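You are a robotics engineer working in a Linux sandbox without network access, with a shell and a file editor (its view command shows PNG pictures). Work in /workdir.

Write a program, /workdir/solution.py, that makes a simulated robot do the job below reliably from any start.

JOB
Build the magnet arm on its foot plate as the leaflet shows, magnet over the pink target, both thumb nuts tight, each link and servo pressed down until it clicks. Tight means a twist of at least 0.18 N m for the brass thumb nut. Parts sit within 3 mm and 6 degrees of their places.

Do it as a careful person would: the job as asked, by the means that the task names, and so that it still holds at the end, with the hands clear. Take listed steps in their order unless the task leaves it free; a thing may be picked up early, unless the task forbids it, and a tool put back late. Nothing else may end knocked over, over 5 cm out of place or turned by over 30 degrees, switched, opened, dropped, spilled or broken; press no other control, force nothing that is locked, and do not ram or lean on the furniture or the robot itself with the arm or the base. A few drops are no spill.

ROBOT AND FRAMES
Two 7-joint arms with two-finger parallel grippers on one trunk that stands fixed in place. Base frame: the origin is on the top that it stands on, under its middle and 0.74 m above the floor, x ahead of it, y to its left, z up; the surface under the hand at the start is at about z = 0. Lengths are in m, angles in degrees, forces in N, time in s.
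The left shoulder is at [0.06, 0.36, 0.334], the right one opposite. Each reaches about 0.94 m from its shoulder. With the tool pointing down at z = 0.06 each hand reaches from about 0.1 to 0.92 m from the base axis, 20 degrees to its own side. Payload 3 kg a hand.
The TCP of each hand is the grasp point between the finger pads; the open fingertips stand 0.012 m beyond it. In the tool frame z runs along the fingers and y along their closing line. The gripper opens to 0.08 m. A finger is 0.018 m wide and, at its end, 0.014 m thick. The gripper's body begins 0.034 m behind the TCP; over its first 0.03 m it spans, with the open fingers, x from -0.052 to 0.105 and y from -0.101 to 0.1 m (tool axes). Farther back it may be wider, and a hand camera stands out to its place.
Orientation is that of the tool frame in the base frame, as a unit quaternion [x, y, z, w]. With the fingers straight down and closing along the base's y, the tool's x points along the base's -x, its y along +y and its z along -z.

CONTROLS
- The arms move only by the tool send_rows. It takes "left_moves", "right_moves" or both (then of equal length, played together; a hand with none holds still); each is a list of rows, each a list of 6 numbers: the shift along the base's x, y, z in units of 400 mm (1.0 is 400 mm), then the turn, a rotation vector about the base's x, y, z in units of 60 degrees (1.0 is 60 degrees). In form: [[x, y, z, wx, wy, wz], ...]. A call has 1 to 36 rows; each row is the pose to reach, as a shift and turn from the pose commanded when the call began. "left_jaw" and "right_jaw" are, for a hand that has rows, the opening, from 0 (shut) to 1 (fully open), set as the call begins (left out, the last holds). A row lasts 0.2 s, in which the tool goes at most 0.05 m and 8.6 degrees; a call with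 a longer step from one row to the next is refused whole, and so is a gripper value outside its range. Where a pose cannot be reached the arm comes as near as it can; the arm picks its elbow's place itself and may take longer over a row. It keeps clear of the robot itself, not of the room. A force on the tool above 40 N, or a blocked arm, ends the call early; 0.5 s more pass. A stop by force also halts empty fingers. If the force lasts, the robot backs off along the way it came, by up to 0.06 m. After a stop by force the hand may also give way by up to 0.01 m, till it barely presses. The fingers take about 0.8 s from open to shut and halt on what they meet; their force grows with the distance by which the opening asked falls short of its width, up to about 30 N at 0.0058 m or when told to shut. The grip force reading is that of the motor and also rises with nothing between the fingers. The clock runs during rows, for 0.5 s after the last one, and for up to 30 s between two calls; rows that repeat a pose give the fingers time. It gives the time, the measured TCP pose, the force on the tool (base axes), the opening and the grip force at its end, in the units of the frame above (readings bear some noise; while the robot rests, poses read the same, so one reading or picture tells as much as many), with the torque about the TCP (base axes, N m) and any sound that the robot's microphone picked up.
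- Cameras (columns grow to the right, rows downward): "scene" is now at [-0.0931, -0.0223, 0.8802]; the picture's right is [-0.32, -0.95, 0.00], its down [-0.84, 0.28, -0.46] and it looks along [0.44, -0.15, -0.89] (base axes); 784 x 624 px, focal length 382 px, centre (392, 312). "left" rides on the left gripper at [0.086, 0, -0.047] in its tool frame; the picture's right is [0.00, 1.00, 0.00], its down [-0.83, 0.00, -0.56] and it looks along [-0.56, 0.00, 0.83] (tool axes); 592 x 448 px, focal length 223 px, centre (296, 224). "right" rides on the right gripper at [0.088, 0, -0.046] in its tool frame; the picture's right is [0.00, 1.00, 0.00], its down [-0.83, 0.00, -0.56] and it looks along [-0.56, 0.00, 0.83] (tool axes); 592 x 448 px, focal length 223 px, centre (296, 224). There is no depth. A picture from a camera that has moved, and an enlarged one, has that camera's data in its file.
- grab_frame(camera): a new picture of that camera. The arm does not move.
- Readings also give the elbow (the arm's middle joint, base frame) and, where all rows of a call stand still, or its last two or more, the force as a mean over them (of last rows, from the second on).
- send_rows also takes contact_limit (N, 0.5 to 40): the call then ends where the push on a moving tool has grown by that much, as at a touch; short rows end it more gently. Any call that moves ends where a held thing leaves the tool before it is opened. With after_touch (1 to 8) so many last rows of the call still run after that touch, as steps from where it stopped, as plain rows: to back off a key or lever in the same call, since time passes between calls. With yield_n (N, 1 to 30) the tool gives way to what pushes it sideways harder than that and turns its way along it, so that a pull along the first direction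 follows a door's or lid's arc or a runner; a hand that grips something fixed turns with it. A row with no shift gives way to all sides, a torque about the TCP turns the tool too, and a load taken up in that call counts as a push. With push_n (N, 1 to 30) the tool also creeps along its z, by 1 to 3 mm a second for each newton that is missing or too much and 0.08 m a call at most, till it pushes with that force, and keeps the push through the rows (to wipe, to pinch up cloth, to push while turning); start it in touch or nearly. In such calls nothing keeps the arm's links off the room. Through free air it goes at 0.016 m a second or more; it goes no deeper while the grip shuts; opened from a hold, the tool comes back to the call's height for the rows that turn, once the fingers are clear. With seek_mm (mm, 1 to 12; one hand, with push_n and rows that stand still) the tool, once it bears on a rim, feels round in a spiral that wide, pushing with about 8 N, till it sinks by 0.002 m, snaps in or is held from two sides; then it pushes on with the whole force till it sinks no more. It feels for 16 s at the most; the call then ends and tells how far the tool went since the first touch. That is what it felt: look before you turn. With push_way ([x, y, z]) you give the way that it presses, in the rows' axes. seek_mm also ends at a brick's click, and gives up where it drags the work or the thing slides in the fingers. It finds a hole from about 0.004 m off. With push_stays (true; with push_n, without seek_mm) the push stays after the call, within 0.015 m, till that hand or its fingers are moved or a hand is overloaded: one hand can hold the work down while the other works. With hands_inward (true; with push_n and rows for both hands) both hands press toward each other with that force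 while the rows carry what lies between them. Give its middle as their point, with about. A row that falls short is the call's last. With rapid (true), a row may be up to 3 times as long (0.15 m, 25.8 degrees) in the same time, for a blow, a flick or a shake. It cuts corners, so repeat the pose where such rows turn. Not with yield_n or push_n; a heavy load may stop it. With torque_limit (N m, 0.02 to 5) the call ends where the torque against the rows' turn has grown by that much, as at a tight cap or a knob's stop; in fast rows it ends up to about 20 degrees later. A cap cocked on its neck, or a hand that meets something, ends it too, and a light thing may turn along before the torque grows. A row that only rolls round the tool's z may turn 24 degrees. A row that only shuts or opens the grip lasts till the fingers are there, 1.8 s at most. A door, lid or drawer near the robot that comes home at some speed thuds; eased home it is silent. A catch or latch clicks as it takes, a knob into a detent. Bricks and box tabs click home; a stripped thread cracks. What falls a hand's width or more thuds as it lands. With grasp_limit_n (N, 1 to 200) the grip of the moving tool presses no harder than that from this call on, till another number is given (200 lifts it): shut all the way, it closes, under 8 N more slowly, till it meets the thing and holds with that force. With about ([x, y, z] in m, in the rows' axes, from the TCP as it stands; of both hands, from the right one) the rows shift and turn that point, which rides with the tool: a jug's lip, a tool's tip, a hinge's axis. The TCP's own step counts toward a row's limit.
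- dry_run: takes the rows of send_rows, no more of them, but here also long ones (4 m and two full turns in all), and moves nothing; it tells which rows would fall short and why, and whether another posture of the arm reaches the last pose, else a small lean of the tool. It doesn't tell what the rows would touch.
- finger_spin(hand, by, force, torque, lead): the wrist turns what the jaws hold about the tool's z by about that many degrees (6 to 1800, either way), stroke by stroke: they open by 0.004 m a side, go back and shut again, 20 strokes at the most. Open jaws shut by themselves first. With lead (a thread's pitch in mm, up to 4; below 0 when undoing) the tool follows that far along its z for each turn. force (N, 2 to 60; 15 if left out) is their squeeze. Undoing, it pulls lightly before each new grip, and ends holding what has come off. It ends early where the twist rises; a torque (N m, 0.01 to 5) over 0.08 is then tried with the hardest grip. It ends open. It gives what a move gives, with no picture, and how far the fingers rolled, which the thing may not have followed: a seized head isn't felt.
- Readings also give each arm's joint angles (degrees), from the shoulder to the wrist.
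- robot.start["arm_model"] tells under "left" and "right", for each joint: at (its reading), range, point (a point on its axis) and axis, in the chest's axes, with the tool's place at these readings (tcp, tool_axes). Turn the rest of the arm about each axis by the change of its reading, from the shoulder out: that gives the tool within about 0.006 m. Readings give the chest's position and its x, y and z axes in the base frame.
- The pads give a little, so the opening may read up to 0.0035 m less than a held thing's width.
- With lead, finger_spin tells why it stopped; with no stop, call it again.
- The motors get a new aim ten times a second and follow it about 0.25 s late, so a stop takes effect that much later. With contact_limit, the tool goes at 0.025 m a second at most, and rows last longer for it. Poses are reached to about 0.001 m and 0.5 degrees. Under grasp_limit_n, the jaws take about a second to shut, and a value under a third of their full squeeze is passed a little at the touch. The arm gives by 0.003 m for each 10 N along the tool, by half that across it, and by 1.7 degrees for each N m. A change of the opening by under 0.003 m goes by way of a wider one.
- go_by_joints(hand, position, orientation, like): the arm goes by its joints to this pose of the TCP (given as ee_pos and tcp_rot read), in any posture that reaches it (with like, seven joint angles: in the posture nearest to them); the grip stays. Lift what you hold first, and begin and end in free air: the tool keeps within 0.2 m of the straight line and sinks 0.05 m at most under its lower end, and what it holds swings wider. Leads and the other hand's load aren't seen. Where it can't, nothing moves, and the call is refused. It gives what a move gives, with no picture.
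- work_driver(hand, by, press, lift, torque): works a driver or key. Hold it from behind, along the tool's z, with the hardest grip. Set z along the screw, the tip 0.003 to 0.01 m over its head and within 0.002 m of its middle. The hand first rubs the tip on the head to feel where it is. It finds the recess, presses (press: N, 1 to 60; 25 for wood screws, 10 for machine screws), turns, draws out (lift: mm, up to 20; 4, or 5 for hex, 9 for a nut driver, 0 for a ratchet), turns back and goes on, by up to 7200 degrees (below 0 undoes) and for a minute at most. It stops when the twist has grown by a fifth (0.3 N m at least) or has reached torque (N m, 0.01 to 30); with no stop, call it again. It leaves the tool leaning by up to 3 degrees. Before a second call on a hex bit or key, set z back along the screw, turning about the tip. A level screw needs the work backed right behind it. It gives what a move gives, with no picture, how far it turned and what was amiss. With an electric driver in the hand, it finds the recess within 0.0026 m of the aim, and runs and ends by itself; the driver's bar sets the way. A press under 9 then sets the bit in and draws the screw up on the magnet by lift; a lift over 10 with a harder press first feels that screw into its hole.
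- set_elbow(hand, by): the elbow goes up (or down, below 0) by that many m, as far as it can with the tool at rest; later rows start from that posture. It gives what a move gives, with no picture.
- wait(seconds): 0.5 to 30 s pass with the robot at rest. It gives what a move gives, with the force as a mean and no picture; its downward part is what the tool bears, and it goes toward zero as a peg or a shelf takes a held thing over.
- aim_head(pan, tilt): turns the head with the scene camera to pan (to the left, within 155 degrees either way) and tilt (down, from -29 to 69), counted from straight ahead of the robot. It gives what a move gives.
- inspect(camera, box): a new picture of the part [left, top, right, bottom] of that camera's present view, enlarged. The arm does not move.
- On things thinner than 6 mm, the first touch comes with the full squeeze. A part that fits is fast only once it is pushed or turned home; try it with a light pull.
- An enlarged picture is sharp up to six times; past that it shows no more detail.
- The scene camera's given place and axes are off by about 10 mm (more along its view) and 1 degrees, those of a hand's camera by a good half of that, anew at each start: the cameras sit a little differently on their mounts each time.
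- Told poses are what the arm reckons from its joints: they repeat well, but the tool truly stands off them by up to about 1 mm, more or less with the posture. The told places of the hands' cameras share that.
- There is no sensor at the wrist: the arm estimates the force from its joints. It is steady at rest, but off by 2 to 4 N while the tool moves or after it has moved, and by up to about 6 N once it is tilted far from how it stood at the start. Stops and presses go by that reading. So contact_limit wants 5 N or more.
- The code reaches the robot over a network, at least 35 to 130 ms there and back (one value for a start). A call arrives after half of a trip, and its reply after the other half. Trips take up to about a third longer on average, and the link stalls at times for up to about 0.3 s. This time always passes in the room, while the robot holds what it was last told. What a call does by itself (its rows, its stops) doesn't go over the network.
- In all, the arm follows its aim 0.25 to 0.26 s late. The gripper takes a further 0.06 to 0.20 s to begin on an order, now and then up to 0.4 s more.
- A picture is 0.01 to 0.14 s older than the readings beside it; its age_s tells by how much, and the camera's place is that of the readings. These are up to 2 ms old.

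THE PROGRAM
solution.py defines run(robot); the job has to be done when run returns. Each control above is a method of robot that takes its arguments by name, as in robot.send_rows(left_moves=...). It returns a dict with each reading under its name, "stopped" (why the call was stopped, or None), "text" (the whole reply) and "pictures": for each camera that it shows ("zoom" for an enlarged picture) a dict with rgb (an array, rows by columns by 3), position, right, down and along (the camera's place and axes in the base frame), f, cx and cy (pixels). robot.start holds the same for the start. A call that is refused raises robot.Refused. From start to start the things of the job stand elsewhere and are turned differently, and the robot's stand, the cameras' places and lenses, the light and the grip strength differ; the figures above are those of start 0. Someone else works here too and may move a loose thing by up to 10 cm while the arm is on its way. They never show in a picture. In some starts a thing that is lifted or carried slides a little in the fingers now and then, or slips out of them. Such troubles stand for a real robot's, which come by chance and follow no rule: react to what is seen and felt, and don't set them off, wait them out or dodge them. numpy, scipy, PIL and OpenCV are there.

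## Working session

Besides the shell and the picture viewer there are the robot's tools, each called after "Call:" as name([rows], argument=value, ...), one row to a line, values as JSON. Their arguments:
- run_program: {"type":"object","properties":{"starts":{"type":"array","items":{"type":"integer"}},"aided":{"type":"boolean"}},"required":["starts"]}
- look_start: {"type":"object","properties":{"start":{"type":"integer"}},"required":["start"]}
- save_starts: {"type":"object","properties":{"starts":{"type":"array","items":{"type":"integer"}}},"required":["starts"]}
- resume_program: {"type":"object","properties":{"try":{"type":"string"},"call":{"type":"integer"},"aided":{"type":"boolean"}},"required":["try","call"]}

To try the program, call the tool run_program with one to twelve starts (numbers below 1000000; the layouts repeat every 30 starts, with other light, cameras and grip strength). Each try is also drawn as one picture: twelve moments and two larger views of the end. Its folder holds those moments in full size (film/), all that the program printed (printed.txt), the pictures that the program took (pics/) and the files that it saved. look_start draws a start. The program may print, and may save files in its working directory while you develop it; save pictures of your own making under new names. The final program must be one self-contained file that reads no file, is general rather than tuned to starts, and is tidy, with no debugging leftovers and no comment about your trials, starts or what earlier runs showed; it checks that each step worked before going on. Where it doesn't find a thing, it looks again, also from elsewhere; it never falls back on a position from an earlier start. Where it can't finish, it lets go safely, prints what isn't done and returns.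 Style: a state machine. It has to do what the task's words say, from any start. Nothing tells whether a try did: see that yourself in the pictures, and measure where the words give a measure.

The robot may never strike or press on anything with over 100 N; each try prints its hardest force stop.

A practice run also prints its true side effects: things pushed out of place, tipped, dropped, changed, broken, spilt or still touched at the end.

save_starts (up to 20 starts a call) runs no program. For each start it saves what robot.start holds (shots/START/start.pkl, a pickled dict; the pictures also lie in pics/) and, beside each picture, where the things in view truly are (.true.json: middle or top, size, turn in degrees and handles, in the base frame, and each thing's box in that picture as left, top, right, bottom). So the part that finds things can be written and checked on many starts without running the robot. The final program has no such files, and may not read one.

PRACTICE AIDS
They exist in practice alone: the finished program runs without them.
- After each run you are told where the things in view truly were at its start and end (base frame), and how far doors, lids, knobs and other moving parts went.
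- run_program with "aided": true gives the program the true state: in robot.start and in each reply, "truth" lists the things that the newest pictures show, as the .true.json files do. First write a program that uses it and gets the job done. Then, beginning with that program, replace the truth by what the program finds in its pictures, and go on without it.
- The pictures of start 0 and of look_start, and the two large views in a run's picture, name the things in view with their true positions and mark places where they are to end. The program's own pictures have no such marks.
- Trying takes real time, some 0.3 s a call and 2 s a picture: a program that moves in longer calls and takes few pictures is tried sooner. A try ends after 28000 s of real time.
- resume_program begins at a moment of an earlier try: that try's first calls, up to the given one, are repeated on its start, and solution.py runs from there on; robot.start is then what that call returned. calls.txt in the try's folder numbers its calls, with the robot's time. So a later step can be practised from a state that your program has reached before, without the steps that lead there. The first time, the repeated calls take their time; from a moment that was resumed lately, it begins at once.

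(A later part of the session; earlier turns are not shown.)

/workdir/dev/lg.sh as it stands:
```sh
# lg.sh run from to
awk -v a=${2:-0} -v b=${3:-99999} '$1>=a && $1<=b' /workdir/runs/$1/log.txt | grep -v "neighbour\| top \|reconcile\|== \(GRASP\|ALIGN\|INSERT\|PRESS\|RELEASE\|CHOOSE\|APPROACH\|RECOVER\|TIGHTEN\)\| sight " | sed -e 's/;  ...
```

```bash
cd /workdir/dev; sh lg.sh 026_start63 80 210 200 | grep -v "== S"; grep " top " ../runs/026_start63/log.txt | awk '$1>80' | cut -c1-200
```

```text
81 120s DROP swing base servo [0.39,0.053,0.11]
83 122s TROUBLE the base servo slipped out of the left hand
88 126s fit left base servo 0.10 n988 x3.1 tilt 5.4 err [-77.7,32.,12.5] yaw -84.0 truetilt 90 seat 1
89 126s PLAN MOVE base servo right grip LOOSE lean 4>4 tilt 89>89>89 cost 2.9 short 0.0 caution 0.0 from [0.432,0.02] to [0.438,-0.213,0.019]
96 168s fit right base servo 0.56 n828 x4.3 tilt 90.0 err [-0.277,0.284,0.416] yaw 0.3 truetilt 90
99 171s fit right base servo 0.60 n769 x5.2 tilt 89.9 err [-0.175,0.293,0.644] yaw 0.4 truetilt 90
101 175s down off [0.101,-0.7,0.124] 0.1deg F [-1.,-1.3,-0.4] T [0.08,0.01,0.05] w 68.0
101 175s == TUG 
102 178s shut off [0.,0.,0.] 0.0deg F [0.,-0.4,-0.4] T [-0.03,0.07,0.02] w 56.1 0.0571
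106 190s tugged off [0.14,-0.066,0.114] 0.8deg F [-1.,0.3,1.] T [-0.01,0.,0.07] w 56.1
112 195s PLAN MOVE base servo right grip p290 lean 45>45 tilt 90>90>90 cost 33.6 short 0.0 caution 1.0 from [0.44,-0.214] to [0.443,-0.387,0.016]
118 215s fit right base servo 0.62 n755 x4.3 tilt 91.1 err [-0.24,-0.257,-0.569] yaw -0.3 truetilt 90
121 219s fit right base servo 0.55 n775 x4.8 tilt 90.3 err [-0.518,-0.699,0.081] yaw -0.4 truetilt 90
123 222s down off [0.376,0.662,-0.597] 0.3deg F [0.,-0.8,-2.2] T [0.51,-0.12,-0.04] w 57.2
124 224s shut off [0.376,0.262,-0.697] 0.2deg F [-0.1,-0.2,-2.] T [0.54,-0.13,-0.02] w 45.8 0.046
132 235s fit right base servo 0.62 n607 x4.5 tilt 95.1 err [-0.1,1.3,0.] yaw 0.4 truetilt 94 moved [0.7,0.3,0.,-0.3,-89.1,2.7]
135 239s send_rows {contact_limit: 6} row 4 (right hand): TOUCH
135 239s set off [-0.432,0.792,-0.088] 0.4deg F [0.9,-1.5,0.4] T [-0.2,0.45,0.15] w 45.8
138 242s fit right base servo 0.61 n648 x4.5 tilt 90.8 err [-0.3,1.3,-0.8] yaw 0.4 truetilt 90
138 242s PLAN MOVE base servo right grip p278 lean 29>30 tilt 91>90>90 cost 15.2 short 0.0 caution 1.0 from [0.442,-0.386] to [0.562,-0.381,0.016]
144 255s fit right base servo 0.62 n663 x4.3 tilt 90.7 err [-0.2,1.3,-0.3] yaw 0.4 truetilt 90
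147 258s fit right base servo 0.62 n867 x4.7 tilt 90.1 err [-0.2,1.1,0.4] yaw 0.4 truetilt 90
149 261s down off [0.511,-0.042,-0.236] 0.2deg F [0.1,-0.4,-0.8] T [-0.08,0.29,0.06] w 56.8
150 263s shut off [0.511,-0.142,-0.136] 0.2deg F [-0.2,-0.4,-0.8] T [-0.11,0.24,0.09] w 45.8 0.046
155 268s fit right base servo 0.46 n606 x3.8 tilt 99.8 err [6.7,3.9,-0.2] yaw -0.1 truetilt 86 moved [0.6,0.,16.8,3.9,-168.9,-8.3]
158 274s send_rows {contact_limit: 6} row 4 (right hand): TOUCH
158 274s set off [-0.5,0.1,4.4] 0.3deg F [-0.3,-0.3,-1.2] T [-0.21,0.24,0.05] w 45.3
158 274s TROUBLE the base servo met something over the table
161 278s fit right base servo 0.65 n895 x4.6 tilt 74.6 err [0.455,0.799,0.357] yaw 0.3 truetilt 75 moved [-0.7,-0.3,6.4,4.6,265.3,6.3]
164 282s send_rows {contact_limit: 6} row 4 (right hand): TOUCH
164 282s set off [-0.008,0.267,0.098] 0.4deg F [-0.4,0.2,0.5] T [-0.12,0.11,0.16] w 45.3
167 285s fit right base servo 0.58 n947 x4.4 tilt 89.2 err [1.1,1.1,-0.] yaw 0.6 truetilt 90
167 285s PLAN MOVE base servo right grip p264 lean 1>-0 tilt 89>90>90 cost 6.4 short 0.0 caution 1.0 from [0.562,-0.381] to [0.581,-0.356,0.016]
171 291s fit right base servo 0.68 n962 x4.1 tilt 89.3 err [0.774,0.799,0.345] yaw 0.6 truetilt 90
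174 294s fit right base servo 0.69 n955 x4.5 tilt 89.4 err [0.7,1.1,0.8] yaw 0.6 truetilt 90
176 298s down off [0.614,0.342,-0.459] 0.2deg F [0.8,0.1,-0.4] T [0.,0.27,0.14] w 57.2
177 300s shut off [0.614,0.342,-0.259] 0.2deg F [0.3,0.2,-0.5] T [0.02,0.23,0.1] w 45.8 0.046
178 301s TROUBLE the base servo slipped out of the right hand
183 305s PLAN MOVE base servo right grip p264 lean 1>0 tilt 89>90>90 cost 7.9 short 0.0 caution 1.0 from [0.566,-0.38] to [0.617,-0.347,0.016]
187 318s fit right base servo 0.68 n963 x4.1 tilt 89.4 err [1.,0.4,0.5] yaw 0.3 truetilt 90
190 321s fit right base servo 0.69 n953 x4.5 tilt 89.4 err [0.846,0.381,0.545] yaw 0.3 truetilt 90
192 325s down off [-0.104,0.036,-0.249] 0.4deg F [-0.9,0.1,-0.8] T [0.04,0.01,0.05] w 56.5
193 326s shut off [-0.204,0.136,-0.049] 0.4deg F [-0.8,0.6,-1.1] T [0.01,0.04,0.08] w 45.8 0.046
196 332s fit right base servo 0.65 n900 x4.1 tilt 89.9 err [0.03,0.411,0.496] yaw 0.1 truetilt 91 moved [-0.4,-0.1,-0.1,-2.3,3.2,-3.9]
199 336s send_rows {contact_limit: 6} row 4 (right hand): TOUCH
199 336s set off [1.2,0.,0.7] 0.4deg F [0.1,-0.7,-1.] T [0.03,0.,0.08] w 45.8
202 338s fit right base servo 0.63 n954 x4.2 tilt 89.1 err [-0.535,0.568,0.543] yaw 0.1 truetilt 90
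202 338s PLAN MOVE base servo right grip p260 lean -14>55 tilt 89>20>0 cost 23.9 short 0.0 caution 1.0 from [0.617,-0.348] to [0.579,-0.33,0.005]
204 345s go_by_joints {hand: right} stopped (right hand): the force on the tool passed its limit at 40 N (the readings are from after the stop); the commanded pose is now the measured one
204 345s TROUBLE the right arm was stopped: stopped (right hand): the force on the tool passed its limit at 40 N (the readings are from after the stop); the commanded pose is now the measured one
207 349s PLAN MOVE base servo right grip p256 lean -29>50 tilt 89>10>0 cost 28.8 short 0.0 caution 1.0 from [0.617,-0.348] to [0.54,-0.39,0.003]
209 355s go_by_joints {hand: right} stopped (right hand): the force on the tool passed its limit at 50 N (the readings are from after the stop); the commanded pose is now the measured one
209 355s TROUBLE the right arm was stopped: stopped (right hand): the force on the tool passed its limit at 50 N (the readings are from after the stop); the commanded pose is now the measured one
89 126s  fit left base servo score 0.61 n1081 px/mm 3.4 at [0.434,0.043,0.019] -5.6 tilt 89.3 err [1.2,-0.8,0.3] yaw 0.4 truetilt 90 top 0.764 paint 0.811 spill 0.013 guesses 38
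112 195s  fit right base servo score 0.60 n846 px/mm 3.5 at [0.442,-0.191,0.016] -6.3 tilt 90.0 err [0.291,-0.068,0.439] yaw -0.3 truetilt 90 top 0.886 paint 0.862 spill 0.0232 guesses 30
183 305s  fit right base servo score 0.68 n963 px/mm 3.4 at [0.544,-0.389,0.016] 113.3 tilt 89.4 err [1.,0.,0.3] yaw 0.3 truetilt 90 top 0.807 paint 0.836 spill 0.0582 guesses 41
```

```bash
cd /workdir/dev; sh lg.sh 026_start64 114 182 200 | grep -v "== S"; sh lg.sh 026_start64 254 372 200 | grep -v "== S\|stroke\|send_rows" | head -40; grep " top " ../runs/026_start64/log.txt | awk '$1>114 && $1<400' | cut -c1-200
```

```text
115 182s DROP hover nut [0.355,0.073,0.117]
117 184s TROUBLE the nut slipped out of the right hand
122 189s fit right nut 0.75 n343 x5.5 tilt 0.1 err [0.764,0.775,-0.047] yaw 9.9 seat 1
122 189s PLAN MOVE nut left grip 7 lean -0>0 tilt 0>0>0 cost 2.3 short 0.0 caution 1.0 from [0.355,0.074] to [0.38,0.25,0.]
130 208s fit left nut 0.78 n333 x7.7 tilt 0.4 err [1.1,0.5,0.5] yaw 9.9
133 214s fit left nut 0.80 n332 x10.3 tilt 0.4 err [1.3,0.8,0.7] yaw 9.9
135 219s down off [-0.186,-0.215,0.085] 0.3deg F [0.,-1.3,1.3] T [0.14,0.03,0.06] w 36.7
136 220s shut off [-1.2,-0.8,-0.] 0.3deg F [-2.4,-2.4,1.1] T [0.1,0.08,0.06] w 24.6 0.026
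137 222s send_rows {} row 3 (left hand): the held thing left the tool; the commanded pose is now the measured one
137 222s TROUBLE the nut slipped out of the left hand
142 226s fit left nut 0.70 n330 x6.4 tilt 0.4 err [0.919,0.631,0.505] yaw 14.9 seat 1
142 226s PLAN MOVE nut left grip 7 lean 0>0 tilt 0>0>0 cost 4.2 short 0.0 caution 1.0 from [0.355,0.074] to [0.38,0.25,0.]
146 237s fit left nut 0.75 n325 x7.7 tilt 0.5 err [1.2,0.9,0.5] yaw 14.9
149 242s fit left nut 0.81 n322 x10.3 tilt 0.5 err [1.2,0.7,0.7] yaw 14.9
151 247s down off [0.434,0.744,0.449] 0.2deg F [-0.4,1.,1.1] T [-0.14,0.05,0.03] w 37.1
152 248s shut off [-0.966,-0.056,0.449] 0.4deg F [-5.,-1.8,1.4] T [-0.12,0.12,-0.01] w 24.4 0.026
153 250s send_rows {} row 3 (left hand): the held thing left the tool; the commanded pose is now the measured one
153 250s TROUBLE the nut slipped out of the left hand
158 254s fit left nut 0.70 n330 x6.4 tilt 0.4 err [1.2,0.8,0.4] yaw 14.9 seat 1
158 254s PLAN MOVE nut right grip 7 lean 0>0 tilt 0>0>0 cost 4.8 short 0.0 caution 1.0 from [0.355,0.074] to [0.38,0.25,0.]
166 272s fit right nut 0.75 n332 x7.5 tilt 0.5 err [1.5,-0.2,0.5] yaw 14.9
169 277s fit right nut 0.79 n322 x9.8 tilt 0.5 err [1.3,-0.6,0.6] yaw 14.9
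171 282s down off [0.235,0.431,0.616] 0.2deg F [-2.1,-0.2,1.2] T [-0.01,-0.31,-0.1] w 37.1
172 283s shut off [-0.265,0.531,0.716] 0.3deg F [-4.3,0.6,0.] T [-0.12,-0.34,-0.11] w 24.4 0.026
173 284s send_rows {} row 3 (right hand): the force on the tool passed its limit at 40 N (the readings are from after the stop); the commanded pose is now the measured one
174 286s send_rows {} row 2 (right hand): the held thing left the tool; the commanded pose is now the measured one
174 286s TROUBLE the nut slipped out of the right hand
179 290s fit right nut 0.72 n339 x5.9 tilt 0.5 err [1.1,-0.1,0.4] yaw 14.9 seat 1
179 290s PLAN nut left grip 7 lean 0>0 tilt 1>0>0 cost 5.8 short 0.0 caution 1.0 from [0.355,0.073] to [0.355,0.073,0.049]
254 423s DROP hover nut [0.355,-0.014,0.117]
256 425s TROUBLE the nut slipped out of the right hand
261 430s fit right nut 0.27 n331 x5.8 tilt 1.8 err [10.4,-15.7,7.1] yaw -6.1 truetilt 81 seat 1
273 443s fit left nut 0.09 n220 x3.1 tilt 7.2 err [14.5,-15.2,2.9] yaw -6.1 truetilt 81 seat 1
283 462s fit right nut 0.23 n216 x3.1 tilt 0.9 err [13.5,-15.9,-0.2] yaw -6.1 truetilt 81 seat 1
290 474s fit left nut 0.15 n217 x3.0 tilt 1.2 err [10.8,-9.1,-7.8] yaw -6.1 truetilt 81 seat 1
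299 490s fit right nut 0.23 n216 x3.0 tilt 7.3 err [9.1,-10.5,-9.6] yaw -6.1 truetilt 81 seat 1
307 506s fit left nut 0.23 n292 x4.3 tilt 1.9 err [9.7,-2.1,-2.8] yaw -6.1 truetilt 81 seat 1
311 510s fit left nut 0.11 n217 x3.0 tilt 2.6 err [14.4,-14.7,-6.2] yaw -6.1 truetilt 81 seat 1
321 527s fit right nut 0.27 n290 x4.1 tilt 0.8 err [9.1,-4.9,-13.9] yaw -6.1 truetilt 81 seat 1
328 540s fit left nut 0.14 n343 x4.2 tilt 1.6 err [9.5,-10.3,-7.7] yaw -6.1 truetilt 81 seat 1
335 554s fit right nut 0.18 n339 x4.2 tilt 4.0 err [12.3,-14.2,4.7] yaw -6.1 truetilt 81 seat 1
337 554s PLAN MOVE red coil right grip 7 lean -0>0 tilt 0>0>0 cost 1.0 short 0.0 caution 0.0 from [0.456,-0.07] to [0.54,-0.39,0.]
341 599s fit right red coil 0.76 n346 x6.1 tilt 0.2 err [2.,-0.2,-0.6] yaw 1.0
344 601s fit right red coil 0.74 n362 x6.9 tilt 0.4 err [2.1,-0.2,-0.5] yaw 1.0
346 604s down off [-0.449,-0.244,-0.131] 0.3deg F [-2.1,1.1,0.7] T [-0.22,-0.38,-0.11] w 38.2
347 605s shut off [-0.449,-0.344,-0.031] 0.3deg F [-0.9,1.6,0.4] T [-0.19,-0.23,-0.04] w 26.1 0.027
352 612s fit right red coil 0.71 n306 x6.0 tilt 0.3 err [0.628,-0.187,0.781] yaw 1.8 moved [-0.6,0.3,-0.5,-1.9,-2.9,-0.]
355 616s set off [0.482,0.286,0.478] 0.4deg F [-1.4,2.1,2.] T [-0.04,-0.12,-0.15] w 26.1
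358 619s fit right red coil 0.78 n360 x6.3 tilt 0.4 err [1.5,0.3,-0.3] yaw 1.0
358 619s PLAN MOVE nut left grip p662 lean 45>-25 tilt 90>20>0 cost 28.6 short 0.0 caution 0.0 from [0.536,-0.127] to [0.36,0.25,0.002]
368 663s fit left nut 0.06 n140 x8.2 tilt 89.1 err [180.5,-121.2,-46.5] yaw -11.4 truetilt 81
368 663s TROUBLE the nut is not where it was
262 430s  fit right brass thumb nut score 0.00 n0 px/mm 6.3 at [0.549,-0.14,0.01] 0.0 tilt 37.7 err [204.4,-138.6,-51.7] yaw -6.0 truetilt 81 top 0.861 paint 0.85 spill 0.156 guesses 12
274 443s  fit left brass thumb nut score 0.35 n32 px/mm 2.7 at [0.333,-0.025,0.01] 151.2 tilt 37.8 err [-11.7,-24.,-51.9] yaw -4.8 truetilt 81 top 0.976 paint 0.453 spill 0.342 guesses 27
275 443s  fit left brass thumb nut score 0.18 n254 px/mm 3.8 at [0.323,0.558,0.011] 89.6 tilt 48.1 err [-31.,485.5,-45.8] yaw -14.4 top 0.585 paint 0.418 spill 0.194 guesses 10
276 443s  fit left brass thumb nut score 0.18 n220 px/mm 3.2 at [0.214,0.502,0.009] 29.9 tilt 37.8 err [-140.2,429.2,-47.5] yaw -14.1 top 0.389 paint -0.0318 spill 0.0823 guesses 23
291 474s  fit left brass thumb nut score 0.30 n138 px/mm 2.7 at [0.318,-0.001,0.013] 120.0 tilt 89.8 err [-27.,0.1,-49.5] yaw -6.0 truetilt 81 top 0.644 paint 0.427 spill 0 guesses 24
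292 474s  fit left brass thumb nut score 0.28 n260 px/mm 2.5 at [0.221,0.508,0.013] 30.1 tilt 90.7 err [-132.7,435.2,-43.8] yaw -13.9 top 0.488 paint 0.365 spill 0.0458 guesses 12
300 490s  fit right brass thumb nut score 0.34 n146 px/mm 2.7 at [0.316,0.026,0.025] 89.4 tilt 90.2 err [-29.,27.4,-37.4] yaw -6.6 truetilt 81 top 0.918 paint 0.659 spill 0 guesses 48
312 510s  fit left brass thumb nut score 0.55 n187 px/mm 2.9 at [0.337,-0.01,0.049] 130.0 tilt 80.1 err [-7.9,-8.8,-12.7] yaw 4.0 truetilt 81 top 0.898 paint 0.504 spill 0 guesses 11
313 510s  fit left brass thumb nut score 0.37 n222 px/mm 2.7 at [0.322,0.562,0.005] 89.6 tilt 50.7 err [-32.3,488.6,-51.6] yaw -14.4 top 0.428 paint 0.301 spill 0.00444 guesses 8
314 510s  fit left brass thumb nut score 0.28 n262 px/mm 2.4 at [0.219,0.491,0.013] -120.0 tilt 89.5 err [-135.2,418.,-43.8] yaw -14.0 top 0.36 paint -0.034 spill 0.0972 guesses 26
336 554s  fit right brass thumb nut score 0.38 n157 px/mm 3.7 at [0.315,0.043,0.013] 120.0 tilt 89.5 err [-38.6,-30.3,-43.9] yaw -14.0 top 0.962 paint 0.789 spill 0 guesses 65
337 554s  fit right brass thumb nut score 0.73 n35 px/mm 4.4 at [0.528,-0.127,0.013] 180.0 tilt 89.5 err [182.6,-125.8,-49.] yaw -6.0 truetilt 81 top 0.386 paint 0.508 spill 0.136 guesses 22
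386 683s  fit left brass thumb nut score 0.45 n101 px/mm 3.1 at [0.339,-0.01,0.03] -81.5 tilt 105.3 err [-6.2,-8.9,-32.3] yaw 2.5 truetilt 81 top 0.906 paint 0.421 spill 0.0133 guesses 9
387 683s  fit left brass thumb nut score 0.20 n155 px/mm 3.5 at [0.224,0.511,0.012] 121.2 tilt 90.3 err [-130.,438.4,-44.6] yaw -12.8 top 0.341 paint 0.136 spill 0.0506 guesses 26
395 699s  fit right brass thumb nut score 0.42 n147 px/mm 2.5 at [0.316,0.047,0.012] 30.0 tilt 89.6 err [-38.3,-25.5,-44.6] yaw -14.0 top 0.939 paint 0.662 spill 0 guesses 58
```

```bash
cd /workdir; ls; wc -l src/*; ls dev; ls runs | tail -30
```

```text
dev
pics
runs
shots
solution.py
src
src_old
start0
     7 src/0_doc.txt
   113 src/a_geometry.py
   103 src/b_kinematics.py
   181 src/c_shapes.py
   325 src/d_parts.py
   173 src/e_fitting.py
    64 src/f_body.py
   200 src/g_rig.py
   276 src/h_space.py
   162 src/i_finding.py
   249 src/j_scene.py
   238 src/k_planner.py
   596 src/l_job.py
  2687 total
a.py
ba.py
bound.pkl
build.py
calls.py
cams.pkl
core.py
data.py
dbg.py
dims.pkl
e1.py
e2.py
e3.py
e4.py
e4a.py
e5.py
ed.py
f1.py
f2.py
f3.py
f4.py
f5.py
final.py
g1.py
kin.py
lay.py
lg.sh
m1.py
m2.py
m3.py
mc.py
meas.pkl
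mk.sh
mk2.sh
models.py
mont.py
n1.py
n2.py
n3.py
ov.py
p1.py
p2.py
p3.py
p4.py
p5.py
p6.py
q1.py
q2.py
q3.py
q4.py
q5.py
r1.py
r2.py
r3.py
rep.py
show.py
t1.py
t2.py
t3.py
t4.py
t5.py
t6.py
t7.py
t8.py
t9.py
ty.pkl
vis.py
x1.py
x2.py
x3.py
xlib.py
xlib2.py
022_start4
023_start4
024_start30
024_start31
024_start32
024_start35
024_start36
024_start38
024_start40
024_start41
024_start46
025_start31
025_start32
025_start35
025_start36
025_start39
025_start40
025_start41
025_start46
026_start60
026_start61
026_start62
026_start63
026_start64
026_start67
026_start68
026_start72
027_start62
028_start62
029_start41
```

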